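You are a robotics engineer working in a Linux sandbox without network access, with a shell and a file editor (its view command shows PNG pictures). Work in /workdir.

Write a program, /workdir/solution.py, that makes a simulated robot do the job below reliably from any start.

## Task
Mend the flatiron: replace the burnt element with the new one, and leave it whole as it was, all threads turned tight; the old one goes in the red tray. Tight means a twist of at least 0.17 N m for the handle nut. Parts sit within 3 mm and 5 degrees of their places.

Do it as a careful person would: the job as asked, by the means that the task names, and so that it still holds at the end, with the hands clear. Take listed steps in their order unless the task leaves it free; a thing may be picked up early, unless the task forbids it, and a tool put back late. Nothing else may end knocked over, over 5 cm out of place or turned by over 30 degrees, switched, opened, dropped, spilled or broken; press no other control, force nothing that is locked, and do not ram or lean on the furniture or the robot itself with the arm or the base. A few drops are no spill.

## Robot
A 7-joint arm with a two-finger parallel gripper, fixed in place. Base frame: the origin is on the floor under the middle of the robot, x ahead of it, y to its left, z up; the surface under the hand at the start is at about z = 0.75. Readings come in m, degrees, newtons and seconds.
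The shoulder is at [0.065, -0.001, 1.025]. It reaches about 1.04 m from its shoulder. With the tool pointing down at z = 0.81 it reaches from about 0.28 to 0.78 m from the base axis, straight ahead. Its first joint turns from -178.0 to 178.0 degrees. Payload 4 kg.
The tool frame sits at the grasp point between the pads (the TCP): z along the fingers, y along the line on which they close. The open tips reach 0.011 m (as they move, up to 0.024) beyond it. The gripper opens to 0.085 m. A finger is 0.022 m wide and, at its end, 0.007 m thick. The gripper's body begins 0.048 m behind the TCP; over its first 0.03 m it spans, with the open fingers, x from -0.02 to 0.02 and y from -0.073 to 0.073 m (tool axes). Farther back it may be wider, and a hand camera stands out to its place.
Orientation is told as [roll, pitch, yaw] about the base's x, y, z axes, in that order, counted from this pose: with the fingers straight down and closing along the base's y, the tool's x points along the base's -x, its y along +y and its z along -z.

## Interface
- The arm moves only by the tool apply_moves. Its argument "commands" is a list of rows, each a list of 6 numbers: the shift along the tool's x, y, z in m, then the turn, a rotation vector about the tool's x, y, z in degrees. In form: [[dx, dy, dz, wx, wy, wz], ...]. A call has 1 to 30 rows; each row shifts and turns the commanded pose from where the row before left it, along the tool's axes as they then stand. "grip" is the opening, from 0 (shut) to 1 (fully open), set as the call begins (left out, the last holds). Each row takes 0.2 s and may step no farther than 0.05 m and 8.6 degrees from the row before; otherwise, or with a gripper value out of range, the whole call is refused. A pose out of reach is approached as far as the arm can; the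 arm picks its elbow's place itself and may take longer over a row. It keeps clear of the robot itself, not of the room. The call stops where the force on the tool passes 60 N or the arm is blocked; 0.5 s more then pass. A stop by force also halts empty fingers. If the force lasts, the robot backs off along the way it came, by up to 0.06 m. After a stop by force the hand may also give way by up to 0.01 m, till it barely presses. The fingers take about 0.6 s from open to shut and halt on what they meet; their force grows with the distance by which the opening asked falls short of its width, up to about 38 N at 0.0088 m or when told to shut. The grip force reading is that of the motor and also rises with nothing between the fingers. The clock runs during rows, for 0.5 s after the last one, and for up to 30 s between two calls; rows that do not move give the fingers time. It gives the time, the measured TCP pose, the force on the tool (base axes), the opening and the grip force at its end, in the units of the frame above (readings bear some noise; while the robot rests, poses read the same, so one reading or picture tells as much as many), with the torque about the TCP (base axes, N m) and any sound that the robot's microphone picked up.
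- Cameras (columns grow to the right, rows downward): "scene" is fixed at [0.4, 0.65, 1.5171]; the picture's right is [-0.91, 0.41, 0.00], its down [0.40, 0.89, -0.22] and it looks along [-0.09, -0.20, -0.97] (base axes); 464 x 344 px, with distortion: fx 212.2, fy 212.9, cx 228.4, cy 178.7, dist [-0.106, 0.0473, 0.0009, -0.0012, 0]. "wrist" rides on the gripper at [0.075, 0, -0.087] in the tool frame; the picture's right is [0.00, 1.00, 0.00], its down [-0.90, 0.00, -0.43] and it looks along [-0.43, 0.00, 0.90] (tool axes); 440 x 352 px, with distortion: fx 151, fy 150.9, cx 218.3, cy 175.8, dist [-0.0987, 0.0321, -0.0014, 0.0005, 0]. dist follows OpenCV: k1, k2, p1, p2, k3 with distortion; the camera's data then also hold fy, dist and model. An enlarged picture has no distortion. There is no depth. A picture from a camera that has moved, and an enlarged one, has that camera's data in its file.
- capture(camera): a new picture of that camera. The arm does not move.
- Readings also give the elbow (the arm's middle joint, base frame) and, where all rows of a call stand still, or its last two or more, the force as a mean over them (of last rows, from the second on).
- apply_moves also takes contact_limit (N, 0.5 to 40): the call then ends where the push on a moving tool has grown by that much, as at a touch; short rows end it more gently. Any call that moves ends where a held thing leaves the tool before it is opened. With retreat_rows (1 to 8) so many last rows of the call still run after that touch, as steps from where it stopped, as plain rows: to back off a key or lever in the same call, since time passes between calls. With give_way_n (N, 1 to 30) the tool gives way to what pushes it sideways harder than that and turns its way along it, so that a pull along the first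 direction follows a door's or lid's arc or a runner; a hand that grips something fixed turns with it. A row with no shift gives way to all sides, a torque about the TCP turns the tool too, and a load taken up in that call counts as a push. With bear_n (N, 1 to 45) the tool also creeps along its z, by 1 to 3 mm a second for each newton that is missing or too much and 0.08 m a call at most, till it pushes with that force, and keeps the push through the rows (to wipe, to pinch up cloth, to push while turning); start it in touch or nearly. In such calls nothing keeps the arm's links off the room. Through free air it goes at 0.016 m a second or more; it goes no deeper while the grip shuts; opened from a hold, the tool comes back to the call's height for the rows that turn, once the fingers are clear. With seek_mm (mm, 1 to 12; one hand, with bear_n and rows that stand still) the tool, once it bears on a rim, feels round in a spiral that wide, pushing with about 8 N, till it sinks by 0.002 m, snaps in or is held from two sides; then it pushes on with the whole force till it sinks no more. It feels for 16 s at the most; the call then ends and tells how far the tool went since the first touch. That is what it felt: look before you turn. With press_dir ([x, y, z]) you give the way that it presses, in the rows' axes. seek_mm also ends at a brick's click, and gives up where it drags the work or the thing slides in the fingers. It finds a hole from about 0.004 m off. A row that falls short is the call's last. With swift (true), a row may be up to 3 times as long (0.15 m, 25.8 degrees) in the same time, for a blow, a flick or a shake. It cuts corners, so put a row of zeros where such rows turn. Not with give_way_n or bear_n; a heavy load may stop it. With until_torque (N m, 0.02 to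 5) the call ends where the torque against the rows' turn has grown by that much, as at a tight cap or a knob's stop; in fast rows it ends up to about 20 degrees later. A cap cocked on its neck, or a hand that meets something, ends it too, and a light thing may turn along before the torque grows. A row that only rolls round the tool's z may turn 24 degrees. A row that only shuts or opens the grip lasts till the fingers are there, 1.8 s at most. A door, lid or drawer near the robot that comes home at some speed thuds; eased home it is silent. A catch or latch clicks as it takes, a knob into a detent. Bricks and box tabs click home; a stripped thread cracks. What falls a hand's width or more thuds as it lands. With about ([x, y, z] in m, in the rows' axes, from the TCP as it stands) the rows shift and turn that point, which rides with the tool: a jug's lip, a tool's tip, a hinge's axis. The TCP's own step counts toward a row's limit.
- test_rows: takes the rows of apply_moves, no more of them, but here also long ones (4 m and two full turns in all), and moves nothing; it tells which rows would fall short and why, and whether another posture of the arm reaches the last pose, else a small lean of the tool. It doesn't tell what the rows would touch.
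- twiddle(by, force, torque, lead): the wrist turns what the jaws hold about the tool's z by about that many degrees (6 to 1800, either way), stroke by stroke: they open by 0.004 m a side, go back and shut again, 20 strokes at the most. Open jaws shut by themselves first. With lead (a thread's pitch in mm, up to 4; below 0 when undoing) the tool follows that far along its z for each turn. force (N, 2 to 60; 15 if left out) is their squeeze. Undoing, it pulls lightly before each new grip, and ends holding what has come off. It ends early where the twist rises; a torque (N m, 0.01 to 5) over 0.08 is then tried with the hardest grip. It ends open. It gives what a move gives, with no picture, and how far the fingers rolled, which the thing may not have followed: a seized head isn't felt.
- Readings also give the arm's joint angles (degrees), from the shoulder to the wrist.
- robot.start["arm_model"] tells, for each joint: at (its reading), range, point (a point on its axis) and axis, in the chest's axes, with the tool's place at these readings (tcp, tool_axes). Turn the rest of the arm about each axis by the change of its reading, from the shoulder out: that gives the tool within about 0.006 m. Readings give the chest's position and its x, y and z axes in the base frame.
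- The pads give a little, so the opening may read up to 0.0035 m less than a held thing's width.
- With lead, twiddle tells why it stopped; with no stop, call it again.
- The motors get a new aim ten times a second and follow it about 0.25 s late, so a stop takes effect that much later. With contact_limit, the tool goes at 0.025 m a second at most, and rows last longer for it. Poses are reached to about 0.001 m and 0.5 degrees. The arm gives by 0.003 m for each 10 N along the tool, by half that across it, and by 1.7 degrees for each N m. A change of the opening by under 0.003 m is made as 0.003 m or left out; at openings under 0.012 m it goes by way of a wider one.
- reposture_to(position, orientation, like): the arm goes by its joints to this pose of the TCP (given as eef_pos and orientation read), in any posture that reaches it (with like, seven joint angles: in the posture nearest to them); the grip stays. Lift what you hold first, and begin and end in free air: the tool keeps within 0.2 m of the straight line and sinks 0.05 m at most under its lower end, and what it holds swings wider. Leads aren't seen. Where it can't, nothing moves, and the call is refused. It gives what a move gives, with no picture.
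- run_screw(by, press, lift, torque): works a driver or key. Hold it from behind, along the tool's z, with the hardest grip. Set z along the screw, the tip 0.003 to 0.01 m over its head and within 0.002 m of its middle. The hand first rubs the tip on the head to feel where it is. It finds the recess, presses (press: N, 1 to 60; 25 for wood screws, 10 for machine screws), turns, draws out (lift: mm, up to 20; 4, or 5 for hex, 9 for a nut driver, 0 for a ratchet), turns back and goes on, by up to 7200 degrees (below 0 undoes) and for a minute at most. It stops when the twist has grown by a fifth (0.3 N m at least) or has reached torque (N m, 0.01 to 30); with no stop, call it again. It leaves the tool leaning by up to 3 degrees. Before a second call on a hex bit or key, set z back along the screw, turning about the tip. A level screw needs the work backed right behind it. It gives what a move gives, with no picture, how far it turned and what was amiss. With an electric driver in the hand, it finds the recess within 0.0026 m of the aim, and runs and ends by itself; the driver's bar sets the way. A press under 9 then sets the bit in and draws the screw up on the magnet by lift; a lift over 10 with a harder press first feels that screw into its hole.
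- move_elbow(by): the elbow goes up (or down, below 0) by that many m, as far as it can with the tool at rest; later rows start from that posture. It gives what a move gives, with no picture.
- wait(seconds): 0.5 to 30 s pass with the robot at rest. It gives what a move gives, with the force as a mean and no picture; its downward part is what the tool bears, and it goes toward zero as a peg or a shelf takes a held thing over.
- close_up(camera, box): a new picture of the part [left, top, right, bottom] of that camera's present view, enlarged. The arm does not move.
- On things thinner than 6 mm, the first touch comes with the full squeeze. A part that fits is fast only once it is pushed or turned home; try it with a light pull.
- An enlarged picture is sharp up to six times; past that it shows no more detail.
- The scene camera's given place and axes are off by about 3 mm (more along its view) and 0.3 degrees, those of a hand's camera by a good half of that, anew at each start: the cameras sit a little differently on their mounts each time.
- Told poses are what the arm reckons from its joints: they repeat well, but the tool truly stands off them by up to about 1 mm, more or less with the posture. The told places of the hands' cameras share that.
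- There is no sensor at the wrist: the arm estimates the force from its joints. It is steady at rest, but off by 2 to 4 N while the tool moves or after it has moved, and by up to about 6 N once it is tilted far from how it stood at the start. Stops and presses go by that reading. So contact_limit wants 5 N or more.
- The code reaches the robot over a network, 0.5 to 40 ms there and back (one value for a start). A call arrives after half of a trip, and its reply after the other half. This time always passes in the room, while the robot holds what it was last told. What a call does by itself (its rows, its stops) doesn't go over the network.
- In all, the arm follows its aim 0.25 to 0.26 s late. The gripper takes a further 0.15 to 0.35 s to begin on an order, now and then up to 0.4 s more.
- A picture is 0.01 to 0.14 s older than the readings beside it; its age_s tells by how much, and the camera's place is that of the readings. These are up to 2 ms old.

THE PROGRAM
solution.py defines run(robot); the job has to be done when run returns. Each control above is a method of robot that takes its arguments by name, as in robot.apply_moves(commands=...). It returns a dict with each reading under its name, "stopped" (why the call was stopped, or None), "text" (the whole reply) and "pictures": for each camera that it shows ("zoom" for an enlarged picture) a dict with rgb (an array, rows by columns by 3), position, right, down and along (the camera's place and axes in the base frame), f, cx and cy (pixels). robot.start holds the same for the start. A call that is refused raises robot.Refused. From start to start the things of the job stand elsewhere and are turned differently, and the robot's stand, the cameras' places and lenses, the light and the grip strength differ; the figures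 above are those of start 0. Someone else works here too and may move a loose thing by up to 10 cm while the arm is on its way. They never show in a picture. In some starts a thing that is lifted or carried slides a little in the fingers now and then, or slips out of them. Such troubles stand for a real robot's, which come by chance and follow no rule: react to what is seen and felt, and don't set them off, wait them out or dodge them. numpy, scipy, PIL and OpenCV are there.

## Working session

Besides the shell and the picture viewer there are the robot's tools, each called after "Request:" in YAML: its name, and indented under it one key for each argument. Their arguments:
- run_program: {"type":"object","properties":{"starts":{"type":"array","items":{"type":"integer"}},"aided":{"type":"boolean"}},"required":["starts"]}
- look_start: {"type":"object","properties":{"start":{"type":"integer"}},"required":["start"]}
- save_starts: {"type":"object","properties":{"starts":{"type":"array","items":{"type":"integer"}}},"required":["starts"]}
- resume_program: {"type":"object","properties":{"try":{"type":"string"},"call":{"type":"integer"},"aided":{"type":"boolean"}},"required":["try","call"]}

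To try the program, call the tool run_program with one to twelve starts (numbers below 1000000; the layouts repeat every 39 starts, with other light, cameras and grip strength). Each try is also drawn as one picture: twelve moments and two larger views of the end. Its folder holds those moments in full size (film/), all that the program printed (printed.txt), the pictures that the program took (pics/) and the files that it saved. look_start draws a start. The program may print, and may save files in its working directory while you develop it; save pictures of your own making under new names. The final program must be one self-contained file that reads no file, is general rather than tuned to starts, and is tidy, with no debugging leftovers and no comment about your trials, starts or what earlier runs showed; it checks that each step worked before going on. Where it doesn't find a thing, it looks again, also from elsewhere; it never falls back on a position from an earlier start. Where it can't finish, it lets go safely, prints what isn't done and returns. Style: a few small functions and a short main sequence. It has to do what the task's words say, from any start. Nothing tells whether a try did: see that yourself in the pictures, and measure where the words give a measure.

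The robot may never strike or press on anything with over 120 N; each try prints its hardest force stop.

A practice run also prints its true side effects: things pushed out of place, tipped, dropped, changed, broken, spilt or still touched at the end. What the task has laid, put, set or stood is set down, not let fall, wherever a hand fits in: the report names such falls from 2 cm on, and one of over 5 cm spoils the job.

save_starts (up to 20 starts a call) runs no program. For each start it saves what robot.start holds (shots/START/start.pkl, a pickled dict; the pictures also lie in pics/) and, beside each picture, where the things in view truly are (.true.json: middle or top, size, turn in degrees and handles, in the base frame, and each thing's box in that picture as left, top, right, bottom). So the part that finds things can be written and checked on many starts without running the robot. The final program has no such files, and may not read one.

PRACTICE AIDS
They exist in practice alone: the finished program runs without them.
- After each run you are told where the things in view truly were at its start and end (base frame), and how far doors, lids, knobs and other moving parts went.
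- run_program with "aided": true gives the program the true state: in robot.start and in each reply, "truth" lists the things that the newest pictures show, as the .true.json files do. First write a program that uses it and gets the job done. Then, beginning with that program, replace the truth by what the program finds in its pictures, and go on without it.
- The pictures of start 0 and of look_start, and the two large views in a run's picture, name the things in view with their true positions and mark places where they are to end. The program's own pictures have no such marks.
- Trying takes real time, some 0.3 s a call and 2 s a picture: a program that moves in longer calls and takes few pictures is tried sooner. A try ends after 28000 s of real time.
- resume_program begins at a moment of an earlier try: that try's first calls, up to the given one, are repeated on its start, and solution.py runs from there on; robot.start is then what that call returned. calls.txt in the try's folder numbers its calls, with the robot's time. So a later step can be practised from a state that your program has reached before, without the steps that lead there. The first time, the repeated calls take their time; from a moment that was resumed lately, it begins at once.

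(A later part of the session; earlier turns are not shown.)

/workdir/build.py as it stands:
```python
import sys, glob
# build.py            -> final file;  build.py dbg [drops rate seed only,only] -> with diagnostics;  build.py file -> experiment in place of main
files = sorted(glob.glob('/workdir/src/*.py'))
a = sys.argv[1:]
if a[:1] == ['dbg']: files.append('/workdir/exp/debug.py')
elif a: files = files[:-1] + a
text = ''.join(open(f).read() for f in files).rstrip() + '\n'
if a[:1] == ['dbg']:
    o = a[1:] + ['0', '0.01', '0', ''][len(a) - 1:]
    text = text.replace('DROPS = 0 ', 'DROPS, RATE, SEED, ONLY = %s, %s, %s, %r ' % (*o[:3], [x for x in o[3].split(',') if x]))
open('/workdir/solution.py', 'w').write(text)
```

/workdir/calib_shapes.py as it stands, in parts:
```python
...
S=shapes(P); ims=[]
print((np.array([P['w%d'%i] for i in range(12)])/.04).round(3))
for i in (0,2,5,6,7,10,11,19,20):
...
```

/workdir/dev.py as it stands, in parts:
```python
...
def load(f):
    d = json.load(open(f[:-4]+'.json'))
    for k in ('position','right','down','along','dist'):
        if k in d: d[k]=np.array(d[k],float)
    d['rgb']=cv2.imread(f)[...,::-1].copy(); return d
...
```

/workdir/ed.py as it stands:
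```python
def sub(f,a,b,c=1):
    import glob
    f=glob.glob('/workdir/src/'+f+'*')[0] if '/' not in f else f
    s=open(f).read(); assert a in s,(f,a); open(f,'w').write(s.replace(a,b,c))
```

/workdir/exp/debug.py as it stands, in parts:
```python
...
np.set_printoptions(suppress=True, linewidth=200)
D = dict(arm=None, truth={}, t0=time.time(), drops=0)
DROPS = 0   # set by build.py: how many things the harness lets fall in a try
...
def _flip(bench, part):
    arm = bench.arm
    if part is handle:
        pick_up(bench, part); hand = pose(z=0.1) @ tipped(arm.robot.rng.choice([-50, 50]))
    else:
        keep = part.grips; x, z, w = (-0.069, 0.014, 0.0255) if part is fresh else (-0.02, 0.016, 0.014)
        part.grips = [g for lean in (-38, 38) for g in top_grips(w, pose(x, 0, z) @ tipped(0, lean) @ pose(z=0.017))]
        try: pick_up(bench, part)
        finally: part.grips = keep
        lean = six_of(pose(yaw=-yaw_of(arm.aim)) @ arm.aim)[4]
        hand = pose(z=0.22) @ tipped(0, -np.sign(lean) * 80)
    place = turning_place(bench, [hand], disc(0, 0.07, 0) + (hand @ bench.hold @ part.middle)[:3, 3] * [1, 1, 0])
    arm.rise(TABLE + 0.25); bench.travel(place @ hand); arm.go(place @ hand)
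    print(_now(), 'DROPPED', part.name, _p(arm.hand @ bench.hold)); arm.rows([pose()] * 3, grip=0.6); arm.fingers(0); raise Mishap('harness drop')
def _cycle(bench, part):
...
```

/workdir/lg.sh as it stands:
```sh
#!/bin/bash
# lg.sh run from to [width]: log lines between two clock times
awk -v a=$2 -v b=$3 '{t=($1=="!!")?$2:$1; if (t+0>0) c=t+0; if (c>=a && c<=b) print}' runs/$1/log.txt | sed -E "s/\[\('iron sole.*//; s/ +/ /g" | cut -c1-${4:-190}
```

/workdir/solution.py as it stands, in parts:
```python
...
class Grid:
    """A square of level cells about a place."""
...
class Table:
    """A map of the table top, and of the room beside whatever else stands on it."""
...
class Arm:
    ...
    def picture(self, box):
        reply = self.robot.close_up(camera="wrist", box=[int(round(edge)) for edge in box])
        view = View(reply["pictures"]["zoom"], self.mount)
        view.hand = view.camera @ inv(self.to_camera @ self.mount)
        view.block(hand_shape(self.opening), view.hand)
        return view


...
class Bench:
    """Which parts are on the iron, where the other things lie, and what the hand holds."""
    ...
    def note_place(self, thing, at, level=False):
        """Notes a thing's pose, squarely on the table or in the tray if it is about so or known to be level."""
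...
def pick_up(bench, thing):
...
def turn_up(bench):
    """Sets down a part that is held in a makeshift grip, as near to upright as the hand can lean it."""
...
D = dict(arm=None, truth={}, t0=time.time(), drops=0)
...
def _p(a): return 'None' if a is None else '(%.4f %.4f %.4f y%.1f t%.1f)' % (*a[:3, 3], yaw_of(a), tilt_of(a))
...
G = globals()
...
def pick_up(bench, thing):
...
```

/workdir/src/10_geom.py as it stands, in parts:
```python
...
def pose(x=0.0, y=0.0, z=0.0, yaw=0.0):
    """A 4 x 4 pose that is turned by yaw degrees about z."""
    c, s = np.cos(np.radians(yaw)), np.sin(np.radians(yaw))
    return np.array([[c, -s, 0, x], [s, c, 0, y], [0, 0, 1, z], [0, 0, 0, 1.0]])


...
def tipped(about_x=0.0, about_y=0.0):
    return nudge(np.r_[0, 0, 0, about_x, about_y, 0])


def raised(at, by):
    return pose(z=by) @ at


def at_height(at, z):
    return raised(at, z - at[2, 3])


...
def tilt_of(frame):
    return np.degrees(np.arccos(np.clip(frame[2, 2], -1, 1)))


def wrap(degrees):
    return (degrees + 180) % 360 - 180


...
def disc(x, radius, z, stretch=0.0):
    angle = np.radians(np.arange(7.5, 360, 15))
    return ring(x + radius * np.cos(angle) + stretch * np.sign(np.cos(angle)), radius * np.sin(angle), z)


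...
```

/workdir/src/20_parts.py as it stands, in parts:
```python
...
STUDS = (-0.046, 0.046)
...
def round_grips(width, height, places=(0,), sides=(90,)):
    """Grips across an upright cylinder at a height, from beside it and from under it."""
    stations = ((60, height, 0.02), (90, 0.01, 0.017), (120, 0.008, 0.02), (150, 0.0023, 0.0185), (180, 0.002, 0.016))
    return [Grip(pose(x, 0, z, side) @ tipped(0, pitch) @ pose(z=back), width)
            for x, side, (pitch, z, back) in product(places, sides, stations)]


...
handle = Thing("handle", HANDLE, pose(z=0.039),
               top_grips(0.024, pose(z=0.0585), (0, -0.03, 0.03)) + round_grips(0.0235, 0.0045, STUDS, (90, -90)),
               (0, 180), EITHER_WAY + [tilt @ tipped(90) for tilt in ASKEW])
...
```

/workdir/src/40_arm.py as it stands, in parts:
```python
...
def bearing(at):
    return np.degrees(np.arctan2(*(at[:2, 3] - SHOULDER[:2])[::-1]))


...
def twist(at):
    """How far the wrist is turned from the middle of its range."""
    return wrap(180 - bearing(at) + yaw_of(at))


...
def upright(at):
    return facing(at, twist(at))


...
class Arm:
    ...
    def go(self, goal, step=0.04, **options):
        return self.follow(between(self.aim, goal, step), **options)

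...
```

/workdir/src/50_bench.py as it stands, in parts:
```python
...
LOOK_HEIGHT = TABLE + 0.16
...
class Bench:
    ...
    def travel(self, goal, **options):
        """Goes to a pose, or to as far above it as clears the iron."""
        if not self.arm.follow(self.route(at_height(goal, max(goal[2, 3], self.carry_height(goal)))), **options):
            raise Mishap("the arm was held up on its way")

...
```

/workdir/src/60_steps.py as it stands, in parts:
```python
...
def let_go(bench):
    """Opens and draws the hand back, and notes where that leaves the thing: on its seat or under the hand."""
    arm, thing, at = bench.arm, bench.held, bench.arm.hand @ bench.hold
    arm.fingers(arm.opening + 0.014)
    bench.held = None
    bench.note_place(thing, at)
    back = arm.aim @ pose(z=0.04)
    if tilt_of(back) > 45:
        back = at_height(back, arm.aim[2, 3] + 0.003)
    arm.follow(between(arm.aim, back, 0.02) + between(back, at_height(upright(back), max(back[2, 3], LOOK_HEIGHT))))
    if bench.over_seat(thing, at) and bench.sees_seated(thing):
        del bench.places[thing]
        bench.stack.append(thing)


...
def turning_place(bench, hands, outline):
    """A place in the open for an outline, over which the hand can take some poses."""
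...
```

```bash
cd /workdir && for s in 26 33 3; do echo "== $s"; bash lg.sh 031_start$s 340 900 110 | grep -E "DROPPED|examined|grip |lowered|SET_DOWN|MISHAP" | head -26; done; echo == 14; bash lg.sh 031_start14 345 900 110 | grep -v " fit "| head; grep -E " #(18[3-9]|19[0-3]) apply" runs/031_start14/moves.txt | sed -E 's/ N\[.*//' | cut -c1-230
```

```text
== 26
 344.8 #169 SET_DOWN (0.4365 0.2974 0.8073 y110.0 t0.3) handle real 395
 351.2 #172 lowered True over 0.8 [-1.8, 1.2, 1.7] True
 356.1 #178 grip handle [0] hand (0.4369 0.2979 0.8085 y110.0 t0.0) twist -108
 375.0 #186 DROPPED handle (0.3365 0.4642 0.8118 y99.9 t49.9)
 377.7 #188 MISHAP harness drop
 390.0 #196 examined handle True (0.3065 0.4593 0.7500 y99.9 t0.0)
 390.0 #196 grip handle [0] hand (0.3065 0.4593 0.8085 y99.9 t0.0) twist -142
 425.3 #204 SET_DOWN (0.4365 0.2975 0.8066 y110.1 t0.3) handle real 476
 431.6 #207 lowered True over 0.8 [0.7, 0.9, 1.1] True
 436.6 #213 grip handle [0] hand (0.4369 0.2972 0.8085 y110.1 t0.0) twist -108
 459.7 #222 DROPPED handle (0.2539 0.5286 0.8126 y30.0 t50.2)
 462.4 #224 MISHAP harness drop
 474.4 #232 examined handle True (0.2652 0.5095 0.7622 y30.1 t90.0)
 474.4 #232 grip handle [11] hand (0.2181 0.4990 0.7793 y-60.0 t30.0) twist 48
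 508.2 #238 SET_DOWN (0.2842 0.4569 0.7728 y-50.0 t60.0) handle real 564
 521.5 #241 lowered True over -1.2 [-0.5, -0.8, 2.3] True
 532.4 #249 examined handle True (0.3379 0.4646 0.7621 y67.8 t90.0)
 532.4 #249 grip handle [11] hand (0.3070 0.4275 0.7793 y-22.3 t30.0) twist 98
 564.2 #255 SET_DOWN (0.2842 0.4569 0.7728 y-50.0 t60.0) handle real 619
 576.9 #258 lowered True over -1.2 [0.3, 0.2, 1.2] True
 587.8 #266 examined handle True (0.3332 0.4782 0.7621 y72.2 t90.0)
 587.8 #266 grip handle [11] hand (0.3053 0.4388 0.7793 y-17.8 t30.0) twist 101
 620.5 #272 SET_DOWN (0.2842 0.4569 0.7728 y-50.0 t60.0) handle real 679
 633.3 #275 lowered True over -1.1 [0.9, 0.7, 1.7] True
 644.0 #283 examined handle True (0.3350 0.4757 0.7621 y73.2 t90.0)
 644.0 #283 grip handle [11] hand (0.3079 0.4358 0.7793 y-16.9 t30.0) twist 103
== 33
 345.8 #183 MISHAP the arm stopped in row 6: the held thing left the tool
 353.6 #191 examined handle True (0.2631 0.4921 0.7640 y-143.1 t90.0)
 353.6 #191 grip handle [6] hand (0.2917 0.5317 0.7794 y-51.8 t30.1) twist 62
 382.2 #196 MISHAP the fingers met something by the handle
 389.9 #203 examined handle True (0.2629 0.4924 0.7638 y-143.1 t90.0)
 389.9 #203 grip handle [17] hand (0.2206 0.4732 0.7825 y-53.1 t2.1) twist 56
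 419.6 #208 SET_DOWN (0.3879 0.2764 0.7790 y-40.0 t0.0) handle real 490
 430.5 #211 lowered True over -1.7 [0.9, -0.2, 1.7] True
 441.1 #219 examined handle True (0.4254 0.3056 0.7622 y-129.6 t90.0)
 441.1 #219 grip handle [16] hand (0.3848 0.2793 0.7793 y-39.8 t30.0) twist 100
 475.1 #225 SET_DOWN (-0.0601 0.6764 0.7728 y-140.0 t60.0) handle real 555
 490.0 #228 lowered True over -0.0 [-1.5, 0.6, 2.0] True
 501.9 #236 examined handle True (-0.0428 0.6252 0.7622 y164.5 t90.0)
 501.9 #236 grip handle [17] hand (-0.0846 0.6471 0.7790 y-105.5 t0.3) twist -28
 531.2 #241 SET_DOWN (0.0039 0.6524 0.7790 y30.0 t0.0) handle real 613
 544.4 #244 lowered True over 2.6 [0.9, -1.7, -0.9] True
 555.5 #252 examined handle True (-0.0102 0.6986 0.7621 y-59.8 t90.0)
 555.5 #252 grip handle [16] hand (0.0004 0.6515 0.7793 y30.1 t30.0) twist 115
 593.2 #258 SET_DOWN (-0.0601 0.6764 0.7728 y-140.0 t60.0) handle real 681
 607.6 #261 lowered True over 0.2 [-1.3, -0.4, 3.6] True
 611.4 #263 MISHAP can't get a proper grip on the handle
can't get a proper grip on the handle
== 3
 344.0 #178 grip handle [0] hand (0.3285 0.3500 0.8085 y-59.8 t0.0) twist 68
 360.8 #186 DROPPED handle (0.4644 0.2590 0.8124 y-179.9 t50.0)
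 363.6 #188 MISHAP harness drop
 373.1 #196 examined handle True (0.4706 0.2357 0.7500 y174.6 t0.0)
 373.1 #196 grip handle [0] hand (0.4706 0.2357 0.8085 y174.6 t0.0) twist -35
 406.7 #204 SET_DOWN (0.3281 0.3496 0.8062 y-60.1 t0.3) handle real 479
 413.1 #207 lowered True over 1.6 [0.3, 1.1, -1.7] True
 418.0 #213 grip handle [0] hand (0.3285 0.3505 0.8085 y-59.7 t0.0) twist 68
 432.9 #221 DROPPED handle (0.5036 0.2427 0.8120 y-10.2 t50.0)
 436.0 #223 MISHAP harness drop
 448.1 #231 examined handle True (0.5045 0.2207 0.7500 y-12.5 t0.0)
 448.1 #231 grip handle [0] hand (0.5045 0.2207 0.8085 y-12.5 t0.0) twist 141
 485.5 #239 SET_DOWN (0.3279 0.3500 0.8066 y-60.1 t0.2) handle real 560
 492.1 #242 lowered True over 1.6 [0.8, 1.5, -0.9] True
== 14
 367.7 #186 MISHAP the arm was held up on its way
the arm was held up on its way
 368.4 #187 LEAVE_HOLD handle real 434
 372.7 #190 PICK_UP handle None real 438
 373.6 #191 MISHAP the arm was held up on its way
the arm was held up on its way
 373.6 #191 LEAVE_HOLD None real 438
 373.6 #191 PICK_UP handle None real 438
 374.6 #192 MISHAP the arm was held up on its way
the arm was held up on its way
354.4 #183 apply_moves n6 {} p[0.2629, 0.3986, 0.9261] o[-0.1, 0.2, -10.1] F[0.4, -0.6, -0.2] M[0.01, -0.04, -0.01] w0.024 q [21, 52, -81, 95, 52, 80, 61]  
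355.6 #184 apply_moves n2 {} p[0.263, 0.3994, 1.0004] o[-0.1, 0.2, -10.0] F[0.5, -0.6, -1.4] M[-0.05, -0.11, 0.13] w0.024 q [21, 47, -85, 87, 47, 88, 65]  
363.1 #185 apply_moves n30 {} p[0.3625, 0.3234, 0.9999] o[-39.3, 0.2, 130.4] F[1.0, 0.7, -1.3] M[-0.1, -0.11, 0.2] w0.024 q [26, 3, -27, 129, 40, 14, -138]  
367.7 #186 apply_moves n11 {} p[0.3738, 0.3158, 0.9997] o[-43.3, 0.0, 107.2] F[1.8, 1.1, 0.6] M[-0.21, 0.25, 0.23] w0.024 q [128, 13, 74, 129, 48, 20, -173]  
368.4 #187 apply_moves n5 {} p[0.3738, 0.3157, 0.9996] o[-43.3, 0.0, 107.3] F[1.8, 1.0, 0.6] M[-0.21, 0.25, 0.24] w0.024 q [128, 13, 74, 129, 48, 20, -173]  
369.2 #188 apply_moves n30 {'contact_limit': 6} p[0.3738, 0.3157, 0.9996] o[-43.3, 0.0, 107.3] F[1.6, 1.0, 0.5] M[-0.2, 0.21, 0.24] w0.024 q [128, 13, 74, 129, 48, 20, -173]  
370.3 #189 apply_moves n1 {'grip': 0.44705882352941173} p[0.3738, 0.3158, 0.9996] o[-43.3, 0.0, 107.3] F[1.7, 1.1, 1.5] M[-0.19, 0.21, 0.23] w0.0381 q [128, 13, 74, 129, 48, 20, -173]  
372.7 #190 apply_moves n8 {} p[0.348, 0.3072, 1.0293] o[-1.6, -0.3, 107.1] F[-1.7, -0.9, -0.1] M[0.07, -0.36, 0.05] w0.0381 q [175, -40, 91, 93, 41, 86, -159]  
373.6 #191 apply_moves n17 {} p[0.3484, 0.3088, 1.0317] o[-1.6, -0.2, 108.6] F[-1.5, -0.9, 0.2] M[0.01, -0.19, -0.04] w0.0381 q [176, -40, 91, 92, 42, 87, -158]  
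374.6 #192 apply_moves n17 {} p[0.3475, 0.3106, 1.0317] o[-2.0, -0.4, 112.1] F[0.3, -3.0, -1.0] M[0.31, -0.01, 0.08] w0.0381 q [176, -36, 96, 93, 38, 83, -151]  
375.6 #193 apply_moves n17 {} p[0.3492, 0.3141, 1.0328] o[-2.3, -1.1, 115.5] F[-0.8, -0.1, 0.0] M[-0.24, -0.17, 0.25] w0.0381 q [175, -38, 93, 93, 40, 84, -149]  
```

```bash
cd /workdir && sed -n '228,243p' runs/031_start26/calls.txt | cut -c1-140; grep -E "#(23[0-9]|24[0-3]) " runs/031_start26/moves.txt | sed -E 's/ N\[.*//' | cut -c1-200
```

```text
228 470.8 s close_up
229 472.6 s apply_moves
230 472.6 s close_up
231 474.4 s apply_moves
232 474.4 s close_up
233 497.8 s apply_moves
234 499.5 s apply_moves
235 500.4 s apply_moves
236 505.2 s apply_moves
237 506.5 s apply_moves
238 508.2 s apply_moves
239 516.0 s apply_moves
240 517.0 s apply_moves
241 521.5 s apply_moves
242 522.9 s apply_moves
243 525.6 s apply_moves
#230 close_up {'camera': 'wrist', 'box': [125, 9, 311, 158]}
474.4 #231 apply_moves n6 {} p[0.3754, 0.4671, 1.0301] o[-0.2, 0.1, -112.0] F[-1.2, 1.3, 0.0] M[-0.28, -0.16, 0.08] w0.014 q [45, 38, -24, 57, 14, 87, 3]  
#232 close_up {'camera': 'wrist', 'box': [90, 75, 242, 196]}
497.8 #233 apply_moves n12 {'grip': 0.46470588235294114} p[0.1929, 0.5427, 0.9106] o[-0.1, 0.0, -60.3] F[0.7, 1.2, 1.0] M[-0.24, 0.0, 0.09] w0.04 q [58, 45, -35, 73, 25, 70, 26]  
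499.5 #234 apply_moves n6 {} p[0.1923, 0.5424, 0.9098] o[0.2, -30.1, -59.9] F[1.2, 1.6, -2.0] M[-0.58, 0.1, -0.1] w0.04 q [79, 63, -23, 38, 35, 109, 28]  
500.4 #235 apply_moves n2 {} p[0.1927, 0.5419, 0.8663] o[0.1, -30.0, -60.0] F[-0.2, 2.1, 0.2] M[-0.49, -0.08, 0.05] w0.04 q [78, 65, -23, 42, 34, 103, 26]  
505.2 #236 apply_moves n21 {'contact_limit': 8} p[0.2185, 0.4992, 0.7786] o[0.1, -29.9, -60.0] F[-0.8, 2.3, -0.2] M[-0.44, -0.21, 0.11] w0.04 q [73, 65, -24, 60, 36, 87, 20]  
506.5 #237 apply_moves n1 {'grip': 0.0} p[0.2188, 0.4992, 0.7787] o[0.1, -29.9, -60.0] F[-0.7, 2.3, 0.0] M[-0.45, -0.23, 0.14] w0.0228 q [73, 65, -23, 60, 36, 87, 20]  
508.2 #238 apply_moves n6 {} p[0.2184, 0.4988, 0.8973] o[0.0, -29.9, -59.9] F[-0.4, 3.3, -3.5] M[-0.85, -0.16, -0.05] w0.0228 q [73, 57, -24, 55, 34, 99, 25]  
516.0 #239 apply_moves n14 {} p[0.2847, 0.4568, 0.8826] o[0.1, 60.0, -50.0] F[-1.8, -1.5, 0.9] M[0.01, -0.15, -0.13] w0.0228 q [-5, 75, -72, 101, 11, 36, 84]  
517.0 #240 apply_moves n2 {} p[0.2844, 0.4571, 0.8031] o[0.3, 60.0, -49.9] F[-1.5, -0.2, -0.5] M[-0.01, -0.08, -0.09] w0.0228 q [-4, 83, -66, 100, 15, 32, 89]  
521.5 #241 apply_moves n19 {'contact_limit': 6} p[0.2846, 0.457, 0.7716] o[0.1, 59.9, -50.0] F[-0.5, -0.8, 2.3] M[-0.08, -0.25, 0.05] w0.0228 q [-4, 86, -65, 99, 17, 32, 90] stopped in row 19: the for
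522.9 #242 apply_moves n1 {'grip': 0.4329411764705882} p[0.2845, 0.457, 0.7715] o[0.0, 59.9, -50.0] F[-1.5, 0.2, 1.9] M[-0.15, -0.32, 0.07] w0.0372 q [-3, 86, -65, 99, 17, 32, 90]  
525.6 #243 apply_moves n10 {} p[0.3062, 0.4304, 0.9106] o[0.0, 0.1, -50.3] F[-1.1, 1.2, 0.3] M[-0.33, -0.3, 0.1] w0.0372 q [37, 38, -39, 87, 26, 64, 48]  
```

```bash
cd /workdir && cat > mkres.py <<'E'
# mkres.py run call body.py : debug build that restores the state of the fallen-search at that call, then runs body(bench)
import sys, pickle, base64, zlib, subprocess
run, call, body = sys.argv[1], int(sys.argv[2]), sys.argv[3]
subprocess.run(['python3','build.py','dbg'])
S=pickle.load(open(f'runs/{run}/state.pkl','rb'))
x=[s for s in S['searches'] if s['n']<=call][-1]
tb={k:S['table'][k] for k in ('grid','top','open','room')}
blob=base64.b64encode(zlib.compress(pickle.dumps((x,tb)))).decode()
open('solution.py','a').write('''
import base64, zlib
def _restore(robot):
    x, tb = pickle.loads(zlib.decompress(base64.b64decode(%r)))
    T = {t.name: t for t in [iron, tray, burnt, fresh, plate, hood, handle] + nuts}
    if 'wrist' not in robot.start['pictures']: robot.start = robot._r.capture(camera='wrist') | {k: v for k, v in robot._r.apply_moves(commands=[[0]*6]).items() if k != 'pictures'}
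    b = Bench(robot); b.arm.mount = x['mount']
    b.stack = [T[n] for n in x['stack']]; b.places = {T[n]: a for n, a in x['places'].items()}
    b.table = Table.__new__(Table); vars(b.table).update(tb); g = Grid.__new__(Grid); vars(g).update(tb['grid']); b.table.grid = g
    b.note_place(T[x['thing']], x['found'][0])
    return b
def _run(robot):
    body(_restore(robot))
''' % blob + open(body).read())
E
cat > exp/b1.py <<'E'
def body(bench):
    bench.find = lambda p: None
    def tr(tag):
        print('TR', tag, [(t['centre'], t['yaw'], t.get('tilt')) for t in D['truth'] if t['name'] == 'iron handle'])
    arm = bench.arm
    r0 = arm.rows
    def rows(*a, **k):
        r = r0(*a, **k); tr(_p(arm.hand)); return r
    arm.rows = rows
    pick_up(bench, handle)
    arm.robot.capture(camera='wrist'); tr('held')
    lg = let_go
    def let(b):
        arm.picture([110, 120, 330, 296]); lg(b); arm.picture([110, 60, 330, 236])
    G['let_go'] = let
    turn_up(bench)
E
python3 mkres.py 031_start26 232 exp/b1.py
```

```text
(no output)
```

Request:
resume_program:
  try: "runs/031_start26"
  call: 232
  aided: true

```text
start 26: the program ran to its end; ended at 474 s after 0 calls; force stops 0; side effects: none; picture: runs/032_start26/film.png
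truly, at the start (base frame, m): iron soleplate middle [0.444, 0.485, 0.799], turned -102.0 degrees; iron hood middle [0.444, 0.485, 0.782], turned -102.0 degrees; iron handle middle [0.446, 0.496, 0.814], turned -102.0 degrees; new element middle [0.146, 0.596, 0.76], turned -74.0 degrees; handle nut middle [0.455, 0.541, 0.846], turned -102.0 degrees; handle nut middle [0.437, 0.451, 0.846], turned -102.0 degrees; red tray top [0.595, 0.297, 0.754], turned 132.0 degrees; red tray middle [0.595, 0.297, 0.764], turned -48.0 degrees
truly, at the end (base frame, m): iron soleplate middle [0.444, 0.484, 0.799], turned -101.0 degrees; iron hood middle [0.444, 0.485, 0.782], turned -101.0 degrees; iron handle middle [0.253, 0.53, 0.762], turned 30.0 degrees; new element middle [0.146, 0.596, 0.76], turned -74.0 degrees; handle nut middle [0.492, 0.208, 0.757], turned -174.0 degrees; handle nut middle [0.339, 0.584, 0.757], turned -170.0 degrees; red tray top [0.595, 0.297, 0.754], turned 132.0 degrees; red tray middle [0.595, 0.297, 0.764], turned -48.0 degrees; upturned basket middle [0.512, 0.787, 0.786], turned 150.0 degrees; leaflet middle [0.206, 0.797, 0.874], turned -45.0 degrees
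Traceback (most recent call last):
```

```bash
cd /workdir && cat runs/032_start26/log.txt | tail -4; python3 - <<'E'
from ed import sub
sub('./mkres.py',"""    if 'wrist' not in robot.start['pictures']: robot.start = robot._r.capture(camera='wrist') | {k: v for k, v in robot._r.apply_moves(commands=[[0]*6]).items() if k != 'pictures'}
""","")
sub('./mkres.py',"def _run(robot):","""_run_dbg = run
def run(robot):
    pics = robot.capture(camera='wrist')['pictures']
    robot.start = dict(robot.apply_moves(commands=[[0]*6]), pictures=pics)
    _run_dbg(robot)
def _run(robot):""")
E
python3 mkres.py 031_start26 232 exp/b1.py
```

```text
  File "solution.py", line 1431, in __init__
    s.rng = random.Random(int(r.start['pictures']['wrist']['rgb'].sum()) + SEED)
                              ~~~~~~~~~~~~~~~~~~~^^^^^^^^^
KeyError: 'wrist'
```

Request:
resume_program:
  try: "runs/031_start26"
  call: 232
  aided: true

```text
start 26: the program ran to its end; ended at 475 s after 2 calls; force stops 0; side effects: none; picture: runs/033_start26/film.png
truly, at the start (base frame, m): iron soleplate middle [0.444, 0.485, 0.799], turned -102.0 degrees; iron hood middle [0.444, 0.485, 0.782], turned -102.0 degrees; iron handle middle [0.446, 0.496, 0.814], turned -102.0 degrees; new element middle [0.146, 0.596, 0.76], turned -74.0 degrees; handle nut middle [0.455, 0.541, 0.846], turned -102.0 degrees; handle nut middle [0.437, 0.451, 0.846], turned -102.0 degrees; red tray top [0.595, 0.297, 0.754], turned 132.0 degrees; red tray middle [0.595, 0.297, 0.764], turned -48.0 degrees
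truly, at the end (base frame, m): iron soleplate middle [0.444, 0.484, 0.799], turned -101.0 degrees; iron hood middle [0.444, 0.485, 0.782], turned -101.0 degrees; iron handle middle [0.253, 0.53, 0.762], turned 30.0 degrees; new element middle [0.146, 0.596, 0.76], turned -74.0 degrees; handle nut middle [0.492, 0.208, 0.757], turned -174.0 degrees; handle nut middle [0.339, 0.584, 0.757], turned -170.0 degrees; red tray top [0.595, 0.297, 0.754], turned 132.0 degrees; red tray middle [0.595, 0.297, 0.764], turned -48.0 degrees; upturned basket middle [0.512, 0.787, 0.786], turned 150.0 degrees; leaflet middle [0.206, 0.797, 0.874], turned -45.0 degrees
Traceback (most recent call last):
```

```bash
cd /workdir && cat runs/033_start26/log.txt | cut -c1-150; ls runs/033_start26/pics
```

```text
Traceback (most recent call last):
  File "solution.py", line 1556, in run
    try: _run(_Robot(robot))
         ~~~~^^^^^^^^^^^^^^^
  File "solution.py", line 1581, in _run
    body(_restore(robot))
    ~~~~^^^^^^^^^^^^^^^^^
  File "solution.py", line 1591, in body
    pick_up(bench, handle)
    ~~~~~~~^^^^^^^^^^^^^^^
  File "solution.py", line 1463, in g
    if before: before(*a, **k)
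               ~~~~~~^^^^^^^^^
  File "solution.py", line 1545, in _count
    D['mishaps'] += 1
    ~^^^^^^^^^^^
KeyError: 'mishaps'
272_zoom.json
272_zoom.png
273_wrist.json
273_wrist.png
```

```bash
cd /workdir && sed -i "s/t0=time.time(), drops=0)/t0=time.time(), drops=0, mishaps=0)/" exp/debug.py && python3 mkres.py 031_start26 232 exp/b1.py
```

```text
(no output)
```

Request:
resume_program:
  try: "runs/031_start26"
  call: 232
  aided: true

```text
start 26: the program ran to its end; ended at 505 s after 16 calls; force stops 0; side effects: none; picture: runs/034_start26/film.png
truly, at the start (base frame, m): iron soleplate middle [0.444, 0.485, 0.799], turned -102.0 degrees; iron hood middle [0.444, 0.485, 0.782], turned -102.0 degrees; iron handle middle [0.446, 0.496, 0.814], turned -102.0 degrees; new element middle [0.146, 0.596, 0.76], turned -74.0 degrees; handle nut middle [0.455, 0.541, 0.846], turned -102.0 degrees; handle nut middle [0.437, 0.451, 0.846], turned -102.0 degrees; red tray top [0.595, 0.297, 0.754], turned 132.0 degrees; red tray middle [0.595, 0.297, 0.764], turned -48.0 degrees
truly, at the end (base frame, m): iron soleplate middle [0.444, 0.484, 0.799], turned -101.0 degrees; iron hood middle [0.444, 0.485, 0.782], turned -101.0 degrees; iron handle middle [0.313, 0.494, 0.775], turned 45.0 degrees; new element middle [0.146, 0.596, 0.76], turned -74.0 degrees; handle nut middle [0.492, 0.208, 0.757], turned -174.0 degrees; handle nut middle [0.339, 0.584, 0.757], turned -170.0 degrees; red tray middle [0.595, 0.297, 0.764], turned -48.0 degrees; leaflet middle [0.206, 0.797, 0.874], turned -45.0 degrees; upturned basket middle [0.512, 0.787, 0.786], turned 150.0 degrees
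```

```bash
cd /workdir && cat runs/034_start26/log.txt | cut -c1-150; ls runs/034_start26/pics
```

```text
 475.2 #0 PICK_UP handle None real 2
 475.2 #0   grip handle [11] hand (0.2181 0.4990 0.7793 y-60.0 t30.0) twist 48
TR (0.1929 0.5417 0.9101 y-60.0 t0.3) [([0.253, 0.53, 0.762], 30.0, 90)]
TR (0.1925 0.5416 0.9093 y-59.8 t30.1) [([0.253, 0.53, 0.762], 30.0, 90)]
TR (0.1932 0.5408 0.8660 y-59.9 t30.2) [([0.253, 0.53, 0.762], 30.0, 90)]
TR (0.2193 0.4975 0.7792 y-59.8 t30.1) [([0.253, 0.53, 0.762], 30.0, 90)]
TR (0.2188 0.4981 0.7793 y-59.8 t30.2) [([0.253, 0.531, 0.762], 30.0, 90)]
TR (0.2185 0.4980 0.8970 y-59.7 t30.2) [([0.253, 0.531, 0.879], 30.0, 90)]
TR held [([0.253, 0.531, 0.879], 30.0, 90)]
 488.8 #7 TURN_UP handle real 17
 488.8 #7 SET_DOWN (0.2842 0.4569 0.7728 y-50.0 t60.0) handle real 20
TR (0.2843 0.4564 0.8822 y-50.0 t60.0) [([0.308, 0.499, 0.893], 40.0, 0)]
TR (0.2843 0.4571 0.8030 y-50.0 t60.1) [([0.308, 0.5, 0.814], 40.0, 0)]
TR (0.2845 0.4567 0.7719 y-50.0 t60.0) [([0.308, 0.499, 0.783], 40.0, 0)]
 501.2 #10   lowered True over -0.9 [-0.5, 0.5, 3.3] True
TR (0.2844 0.4567 0.7718 y-50.0 t60.0) [([0.309, 0.5, 0.776], 40.0, 5)]
TR (0.3071 0.4301 0.9101 y-49.9 t0.2) [([0.313, 0.494, 0.775], 45.0, 0)]
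272_zoom.json
272_zoom.png
273_wrist.json
273_wrist.png
281_wrist.json
281_wrist.png
286_zoom.json
286_zoom.png
289_zoom.json
289_zoom.png
```

```bash
cd /workdir && python3 - <<'E'
from ed import sub
sub('20','''def round_grips(width, height, places=(0,), sides=(90,)):
    """Grips across an upright cylinder at a height, from beside it and from under it."""
    stations = ((60, height, 0.02), (90, 0.01, 0.017), (120, 0.008, 0.02), (150, 0.0023, 0.0185), (180, 0.002, 0.016))
''','''def round_grips(width, steepest, places=(0,), sides=(90,)):
    """Grips across an upright cylinder, from beside it and from under it."""
    stations = (steepest, (90, 0.01, 0.017), (120, 0.008, 0.02), (150, 0.0023, 0.0185), (180, 0.002, 0.016))
''')
sub('20','round_grips(0.0235, 0.0045, STUDS, (90, -90))','round_grips(0.0235, (70, 0.008, 0.021), STUDS, (90, -90))')
sub('20','*round_grips(0.0245, 0.01)]','*round_grips(0.0245, (60, 0.01, 0.02))]')
sub('40','''        return abs(wrap(self.reading["joint angles"][6] - twist(self.hand))) > 90
''','''        first, *_, last = self.reading["joint angles"]
        return max(abs(wrap(first - bearing(self.hand))), abs(wrap(last - twist(self.hand)))) > 90
''')
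E
cat > exp/b1.py <<'E'
def body(bench):
    def tr(tag):
        print('TR', tag, [(t['centre'], t['yaw'], t.get('tilt')) for t in D['truth'] if t['name'] == 'iron handle'])
    arm = bench.arm
    r0 = arm.rows
    def rows(*a, **k):
        r = r0(*a, **k)
        if D.get('show'): tr(_p(arm.hand) + str([round(q) for q in arm.reading['joint angles']]))
        return r
    arm.rows = rows
    for k in range(4):
        D['mishaps'] = 0
        pick_up(bench, handle)
        D['show'] = 1
        turn_up(bench)
        D['show'] = 0
        pick_up(bench, handle)
        if bench.grip is handle.grips[0] or tilt_of(bench.hold) < 5:
            hand = pose(z=0.075) @ tipped(0, 0)
            place = turning_place(bench, [hand], disc(0, 0.08, 0))
            bench.travel(place @ hand); arm.go(place @ hand @ tipped(35 * (-1) ** k))
            arm.rows([pose()] * 3, grip=0.8); held = arm.hand @ bench.hold; bench.held = None; bench.note_place(handle, held)
            arm.go(at_height(upright(arm.aim), LOOK_HEIGHT))
        else: turn_up(bench)
E
python3 mkres.py 031_start26 232 exp/b1.py
```

```text
(no output)
```

Request:
resume_program:
  try: "runs/031_start26"
  call: 232
  aided: true

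```text
start 26: the program ran to its end; ended at 859 s after 128 calls; force stops 0; side effects: none; picture: runs/035_start26/film.png
truly, at the start (base frame, m): iron soleplate middle [0.444, 0.485, 0.799], turned -102.0 degrees; iron hood middle [0.444, 0.485, 0.782], turned -102.0 degrees; iron handle middle [0.446, 0.496, 0.814], turned -102.0 degrees; new element middle [0.146, 0.596, 0.76], turned -74.0 degrees; handle nut middle [0.455, 0.541, 0.846], turned -102.0 degrees; handle nut middle [0.437, 0.451, 0.846], turned -102.0 degrees; red tray top [0.595, 0.297, 0.754], turned 132.0 degrees; red tray middle [0.595, 0.297, 0.764], turned -48.0 degrees
truly, at the end (base frame, m): iron soleplate middle [0.444, 0.484, 0.799], turned -101.0 degrees; iron hood middle [0.444, 0.485, 0.782], turned -101.0 degrees; iron handle middle [0.288, 0.451, 0.775], turned 120.0 degrees; new element middle [0.146, 0.596, 0.76], turned -74.0 degrees; handle nut middle [0.492, 0.208, 0.757], turned -174.0 degrees; handle nut middle [0.339, 0.584, 0.757], turned -170.0 degrees; leaflet middle [0.206, 0.797, 0.874], turned -45.0 degrees; upturned basket middle [0.512, 0.787, 0.786], turned 150.0 degrees; red tray middle [0.595, 0.297, 0.764], turned -48.0 degrees
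```

```bash
cd /workdir && cat runs/035_start26/log.txt | grep -E "TR|grip|MISHAP|Error|lowered" | cut -c1-130
```

```text
 481.4 #6   grip handle [11] hand (0.2177 0.4998 0.7817 y-59.9 t20.0) twist 48
TR (-0.0365 0.7200 0.8825 y-139.9 t69.9)[128, 66, 16, 66, 67, 61, -125] [([0.008, 0.697, 0.893], -50.0, 0)]
TR (-0.0365 0.7204 0.7995 y-139.9 t69.8)[128, 75, 17, 62, 67, 60, -131] [([0.008, 0.698, 0.81], -50.0, 0)]
TR (-0.0362 0.7205 0.7685 y-139.9 t69.9)[128, 79, 17, 60, 67, 60, -132] [([0.009, 0.698, 0.779], -50.0, 1)]
 526.5 #15   lowered True over -1.3 [-3.7, 0.4, 0.2] True
TR (-0.0362 0.7205 0.7685 y-139.9 t69.9)[128, 79, 17, 60, 67, 60, -132] [([0.009, 0.698, 0.775], -50.0, 0)]
TR (-0.0650 0.6958 0.9098 y-139.8 t2.5)[96, 66, -24, 23, 22, 91, -65] [([0.009, 0.698, 0.775], -50.0, 0)]
 534.0 #19   grip handle [0] hand (0.0086 0.6978 0.8085 y-49.7 t0.0) twist 36
 560.6 #34   grip handle [0] hand (0.3199 0.5002 0.8085 y-60.4 t0.0) twist 57
TR (0.2919 0.4730 0.9259 y-60.0 t0.0)[44, 40, -36, 79, 24, 68, 38] [([0.292, 0.473, 0.893], -60.0, 0)]
TR (0.2916 0.4732 0.8378 y-59.9 t0.1)[45, 46, -33, 85, 28, 57, 34] [([0.292, 0.473, 0.805], -60.0, 0)]
TR (0.2925 0.4730 0.8078 y-60.0 t0.0)[46, 49, -31, 87, 30, 53, 33] [([0.293, 0.473, 0.775], -60.0, 0)]
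 610.1 #42   lowered True over -0.7 [-0.1, 1.0, 0.8] True
TR (0.2926 0.4731 0.8078 y-60.0 t0.0)[46, 49, -31, 87, 30, 53, 33] [([0.293, 0.473, 0.775], -60.0, 0)]
TR (0.2921 0.4726 0.9101 y-60.0 t0.0)[44, 41, -35, 81, 24, 66, 37] [([0.293, 0.473, 0.775], -60.0, 0)]
 614.1 #46   grip handle [0] hand (0.2928 0.4730 0.8085 y-59.9 t0.0) twist 56
 637.1 #61   grip handle [6] hand (0.2321 0.5028 0.7817 y30.2 t20.0) twist 139
TR (0.3158 0.4493 0.8822 y169.9 t70.0)[103, 56, 15, 95, -120, -70, 34] [([0.342, 0.491, 0.892], 80.0, 0)]
TR (0.3166 0.4489 0.7989 y169.7 t70.1)[103, 67, 15, 93, -119, -65, 26] [([0.343, 0.491, 0.809], 80.0, 0)]
TR (0.3163 0.4491 0.7712 y169.8 t69.8)[103, 70, 15, 92, -119, -65, 24] [([0.343, 0.491, 0.781], 80.0, 0)]
 685.8 #71   lowered True over 1.4 [-4.6, 1.7, -2.6] True
TR (0.3164 0.4491 0.7711 y169.7 t69.8)[102, 70, 15, 92, -119, -65, 25] [([0.344, 0.494, 0.776], 78.0, 3)]
TR (0.2796 0.4553 0.9099 y170.0 t0.3)[48, 36, -26, 86, -163, -62, 92] [([0.316, 0.481, 0.762], 50.0, 90)]
 711.8 #81   grip handle [6] hand (0.2797 0.4518 0.7817 y140.6 t20.0) twist -104
 753.7 #90   lowered True over 0.8 [-2.6, -0.4, -2.1] True
 764.4 #98   grip handle [6] hand (0.2777 0.4548 0.7817 y137.4 t20.0) twist -107
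TR (0.3166 0.4486 0.8832 y170.3 t70.3)[118, 62, 42, 96, 41, 54, -132] [([0.344, 0.49, 0.893], 80.0, 0)]
TR (0.3167 0.4488 0.7996 y170.1 t70.2)[117, 73, 39, 94, 39, 51, -138] [([0.344, 0.49, 0.81], 80.0, 0)]
TR (0.3170 0.4489 0.7703 y169.8 t69.4)[116, 76, 38, 92, 38, 49, -139] [([0.345, 0.491, 0.78], 80.0, 0)]
 806.3 #107   lowered True over 0.5 [-2.5, 1.5, -3.8] True
TR (0.3169 0.4489 0.7706 y169.6 t69.6)[116, 76, 38, 92, 38, 50, -140] [([0.346, 0.495, 0.776], 78.0, 2)]
TR (0.2795 0.4549 0.9097 y169.9 t0.4)[65, 33, 1, 87, 0, 60, -74] [([0.336, 0.494, 0.775], 70.0, 0)]
 823.5 #117   grip handle [5] hand (0.3466 0.5232 0.8085 y-109.8 t0.0) twist 9
```

```bash
cd /workdir && python3 - <<'E'
from ed import sub
sub('60','''    if tilt_of(back) > 45:
        back = at_height(back, arm.aim[2, 3] + 0.003)
''','''    if tilt_of(back) > 45:
        arm.go(raised(arm.aim, -0.003))
        back = at_height(back, arm.aim[2, 3])
''')
sub('./exp/b1.py','range(4)','range(5)')
sub('./exp/b1.py','''        D['show'] = 1
        turn_up(bench)
        D['show'] = 0
        pick_up(bench, handle)
        if bench.grip is handle.grips[0] or tilt_of(bench.hold) < 5:
''','''        if tilt_of(bench.hold) > 5:
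            D['show'] = 1
            turn_up(bench)
            D['show'] = 0
        else:
''')
sub('./exp/b1.py','        else: turn_up(bench)\n','')
sub('./exp/b1.py','range(5)','range(12)')
sub('./exp/b1.py','35 * (-1) ** k','38 * (-1) ** (k // 2)')
E
python3 mkres.py 031_start26 232 exp/b1.py
```

```text
(no output)
```

Request:
resume_program:
  try: "runs/031_start26"
  call: 232
  aided: true

```text
start 26: the program ran to its end; ended at 1071 s after 195 calls; force stops 0; side effects: none; picture: runs/036_start26/film.png
truly, at the start (base frame, m): iron soleplate middle [0.444, 0.485, 0.799], turned -102.0 degrees; iron hood middle [0.444, 0.485, 0.782], turned -102.0 degrees; iron handle middle [0.446, 0.496, 0.814], turned -102.0 degrees; new element middle [0.146, 0.596, 0.76], turned -74.0 degrees; handle nut middle [0.455, 0.541, 0.846], turned -102.0 degrees; handle nut middle [0.437, 0.451, 0.846], turned -102.0 degrees; red tray top [0.595, 0.297, 0.754], turned 132.0 degrees; red tray middle [0.595, 0.297, 0.764], turned -48.0 degrees
truly, at the end (base frame, m): iron soleplate middle [0.444, 0.484, 0.799], turned -101.0 degrees; iron hood middle [0.445, 0.485, 0.782], turned -101.0 degrees; iron handle middle [0.247, 0.458, 0.762], turned -60.0 degrees; new element middle [0.146, 0.596, 0.76], turned -74.0 degrees; handle nut middle [0.492, 0.208, 0.757], turned -174.0 degrees; handle nut middle [0.34, 0.586, 0.757], turned -171.0 degrees; leaflet middle [0.206, 0.797, 0.874], turned -45.0 degrees; upturned basket middle [0.512, 0.787, 0.786], turned 150.0 degrees; red tray middle [0.595, 0.297, 0.764], turned -48.0 degrees
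```

```bash
cd /workdir && cat runs/036_start26/log.txt | grep -E -A4 "lowered|MISHAP|Error" | grep -E "TR|MISHAP|Error|lowered"| sed -E 's/\)\[[^]]*\]/)/' | cut -c1-130
```

```text
 524.3 #15   lowered True over -1.3 [-4.5, 0.9, 1.7] True
TR (-0.0361 0.7201 0.7684 y-140.3 t70.0) [([0.008, 0.697, 0.775], -50.0, 0)]
TR (-0.0363 0.7204 0.7680 y-140.4 t70.2) [([0.008, 0.697, 0.775], -50.0, 0)]
TR (-0.0639 0.6956 0.9093 y-139.8 t2.4) [([0.008, 0.697, 0.775], -50.0, 0)]
 603.9 #44   lowered True over -1.3 [-3.2, -0.3, 0.2] True
TR (-0.0355 0.7214 0.7685 y-140.4 t70.2) [([0.009, 0.698, 0.775], -50.0, 0)]
TR (-0.0357 0.7216 0.7681 y-140.4 t70.4) [([0.009, 0.698, 0.775], -50.0, 0)]
TR (-0.0646 0.6970 0.9098 y-140.0 t2.4) [([0.009, 0.698, 0.775], -50.0, 0)]
 688.7 #74   lowered True over 0.6 [-3.3, 1.0, -2.7] True
TR (0.3167 0.4488 0.7707 y169.7 t69.8) [([0.345, 0.494, 0.776], 78.0, 3)]
TR (0.3170 0.4487 0.7702 y169.8 t69.3) [([0.345, 0.494, 0.775], 79.0, 0)]
TR (0.2785 0.4559 0.9099 y169.9 t0.4) [([0.344, 0.493, 0.775], 79.0, 0)]
 897.9 #139   lowered True over 1.5 [-5.1, 0.5, -2.2] True
TR (0.3161 0.4492 0.7713 y169.9 t69.9) [([0.345, 0.495, 0.776], 78.0, 2)]
TR (0.3163 0.4494 0.7700 y170.0 t69.3) [([0.345, 0.495, 0.775], 79.0, 0)]
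TR (0.2780 0.4557 0.9090 y169.9 t0.1) [([0.345, 0.495, 0.775], 79.0, 0)]
1023.3 #175   lowered True over 0.7 [-2.6, 0.9, -4.3] True
TR (0.2928 0.4250 0.7705 y159.4 t69.6) [([0.328, 0.466, 0.776], -112.0, 3)]
TR (0.2930 0.4251 0.7697 y160.2 t69.2) [([0.328, 0.466, 0.775], -111.0, 1)]
TR (0.2564 0.4383 0.9099 y160.2 t0.3) [([0.326, 0.466, 0.775], -113.0, 0)]
```

```bash
cd /workdir && python3 - <<'E'
from ed import sub
sub('20','(70, 0.008, 0.021)','(68, 0.008, 0.021)')
sub('./exp/debug.py',"hand = pose(z=0.1) @ tipped(arm.robot.rng.choice([-50, 50]))","hand = pose(z=0.075)")
sub('./exp/debug.py',"arm.go(place @ hand)\n","arm.go(place @ hand @ tipped(arm.robot.rng.choice([-38, 38]) * (part is handle)))\n")
sub('./exp/debug.py',"arm.rows([pose()] * 3, grip=0.6)","arm.rows([pose()] * 3, grip=0.8); part is handle and arm.go(raised(arm.aim, 0.06))")
E
python3 build.py dbg -2 0 0 "handle,plate"
```

```text
(no output)
```

Request:
run_program:
  starts: [33,3,14,10]
  aided: true

```text
start 33: the program ran to its end; ended at 765 s after 347 calls; force stops 0; side effects: none; picture: runs/037_start33/film.png
truly, at the start (base frame, m): iron soleplate middle [0.432, 0.441, 0.799], turned -171.0 degrees; iron hood middle [0.433, 0.441, 0.782], turned -171.0 degrees; iron handle middle [0.443, 0.443, 0.814], turned -171.0 degrees; new element middle [0.161, 0.522, 0.76], turned -54.0 degrees; handle nut middle [0.488, 0.45, 0.846], turned -171.0 degrees; handle nut middle [0.398, 0.436, 0.846], turned -171.0 degrees; red tray top [0.589, 0.316, 0.754], turned 144.0 degrees; red tray middle [0.589, 0.316, 0.764], turned -36.0 degrees
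truly, at the end (base frame, m): iron soleplate middle [0.433, 0.442, 0.799], turned -171.0 degrees; pressure plate middle [0.277, 0.544, 0.763], turned -144.0 degrees; iron hood middle [0.371, 0.322, 0.771], turned 150.0 degrees; iron handle middle [0.298, 0.458, 0.762], turned -154.0 degrees; new element middle [0.161, 0.522, 0.76], turned -54.0 degrees; handle nut middle [0.483, 0.165, 0.757], turned 126.0 degrees; handle nut middle [0.234, 0.403, 0.757], turned 138.0 degrees; burnt element middle [0.438, 0.443, 0.77], turned -171.0 degrees; upturned basket middle [0.476, 0.752, 0.786], turned 150.0 degrees; leaflet middle [0.17, 0.761, 0.874], turned -45.0 degrees; air filter middle [0.68, 0.72, 0.817], turned -117.0 degrees; red tray middle [0.589, 0.316, 0.764], turned -36.0 degrees; box middle [0.322, 0.989, 0.825], turned 113.0 degrees
 458.3 #242 MISHAP the arm stopped in row 5: the held thing left the t
 602.5 #298 MISHAP the fingers met something by the pressure plate
 643.2 #310 MISHAP the fingers met something by the pressure plate
 682.7 #322 MISHAP the fingers met something by the pressure plate
Stopped by the harness on pressure plate

start 3: the program ran to its end; ended at 808 s after 342 calls; force stops 0; side effects: none; picture: runs/037_start3/film.png
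truly, at the start (base frame, m): iron soleplate middle [0.477, 0.404, 0.799], turned -117.0 degrees; iron hood middle [0.477, 0.404, 0.782], turned -117.0 degrees; iron handle middle [0.482, 0.414, 0.814], turned -117.0 degrees; new element middle [0.294, 0.504, 0.76], turned 106.0 degrees; handle nut middle [0.503, 0.455, 0.846], turned -117.0 degrees; handle nut middle [0.461, 0.373, 0.846], turned -117.0 degrees; red tray top [0.669, 0.323, 0.754], turned 133.0 degrees
truly, at the end (base frame, m): iron soleplate middle [0.466, 0.386, 0.799], turned -124.0 degrees; pressure plate middle [0.586, 0.465, 0.761], turned -24.0 degrees; iron hood middle [0.48, 0.222, 0.771], turned 140.0 degrees; iron handle middle [0.328, 0.35, 0.775], turned -60.0 degrees; new element middle [0.294, 0.504, 0.76], turned 106.0 degrees; handle nut middle [0.182, 0.453, 0.757], turned 175.0 degrees; handle nut middle [0.13, 0.52, 0.757], turned -5.0 degrees; burnt element middle [0.468, 0.39, 0.77], turned -125.0 degrees; red tray top [0.669, 0.323, 0.754], turned 133.0 degrees; upturned basket middle [0.476, 0.752, 0.786], turned 150.0 degrees; air filter middle [0.697, 0.711, 0.816], turned -112.0 degrees; red tray middle [0.669, 0.323, 0.764], turned -47.0 degrees; jerrycan middle [0.846, 0.631, 0.815], turned -113.0 degrees; bracket middle [0.613, 0.868, 0.758], turned 74.0 degrees; shard middle [0.685, 0.873, 0.764], turned -141.0 degrees; shard middle [0.689, 0.906, 0.76], turned 144.0 degrees
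 643.9 #291 MISHAP the fingers met something by the pressure plate
 682.6 #303 MISHAP the fingers met something by the pressure plate
 721.3 #315 MISHAP the fingers met something by the pressure plate
 760.0 #327 MISHAP the fingers met something by the pressure plate
Stopped by the harness on pressure plate

start 14: the program ran to its end; ended at 929 s after 418 calls; force stops 0; side effects: none; picture: runs/037_start14/film.png
truly, at the start (base frame, m): iron soleplate middle [0.45, 0.443, 0.799], turned -173.0 degrees; iron hood middle [0.451, 0.443, 0.782], turned -173.0 degrees; iron handle middle [0.461, 0.445, 0.814], turned -173.0 degrees; new element middle [0.169, 0.477, 0.76], turned 167.0 degrees; handle nut middle [0.507, 0.45, 0.846], turned -173.0 degrees; handle nut middle [0.415, 0.439, 0.846], turned -173.0 degrees; red tray top [0.592, 0.256, 0.754], turned 131.0 degrees; red tray middle [0.592, 0.256, 0.764], turned -49.0 degrees
truly, at the end (base frame, m): iron soleplate middle [0.451, 0.443, 0.799], turned -173.0 degrees; pressure plate middle [0.394, 0.305, 0.761], turned 170.0 degrees; iron hood middle [0.348, 0.562, 0.771], turned -160.0 degrees; iron handle middle [0.278, 0.39, 0.775], turned -80.0 degrees; new element middle [0.169, 0.477, 0.76], turned 167.0 degrees; handle nut middle [0.486, 0.158, 0.757], turned 121.0 degrees; handle nut middle [0.078, 0.575, 0.757], turned -72.0 degrees; burnt element middle [0.457, 0.445, 0.77], turned -173.0 degrees; red tray top [0.592, 0.256, 0.754], turned 131.0 degrees; red tray middle [0.592, 0.256, 0.764], turned -49.0 degrees
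 372.7 #187 MISHAP the arm stopped in row 13: the held thing left the 
The iron is mended.

start 10: the program ran to its end; ended at 844 s after 393 calls; force stops 0; side effects: none; picture: runs/037_start10/film.png
truly, at the start (base frame, m): iron soleplate middle [0.474, 0.509, 0.799], turned -102.0 degrees; iron hood middle [0.474, 0.509, 0.782], turned -102.0 degrees; iron handle middle [0.476, 0.52, 0.814], turned -102.0 degrees; new element middle [0.343, 0.657, 0.76], turned 15.0 degrees; handle nut middle [0.485, 0.565, 0.846], turned -102.0 degrees; handle nut middle [0.466, 0.475, 0.846], turned -102.0 degrees; red tray top [0.655, 0.34, 0.754], turned 136.0 degrees
truly, at the end (base frame, m): iron soleplate middle [0.472, 0.449, 0.799], turned -102.0 degrees; pressure plate middle [0.196, 0.611, 0.761], turned 130.0 degrees; iron hood middle [0.331, 0.49, 0.771], turned -50.0 degrees; iron handle middle [0.508, 0.289, 0.775], turned 150.0 degrees; new element middle [0.343, 0.657, 0.76], turned 15.0 degrees; handle nut middle [0.587, 0.401, 0.757], turned 108.0 degrees; handle nut middle [0.378, 0.576, 0.757], turned -176.0 degrees; burnt element middle [0.473, 0.454, 0.77], turned -102.0 degrees; red tray top [0.655, 0.34, 0.754], turned 136.0 degrees; leaflet middle [0.172, 0.847, 0.874], turned -46.0 degrees
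 576.0 #286 MISHAP the arm stopped in row 5: the held thing left the t
 775.0 #369 MISHAP the arm stopped in row 5: the held thing left the t
The iron is mended.
```

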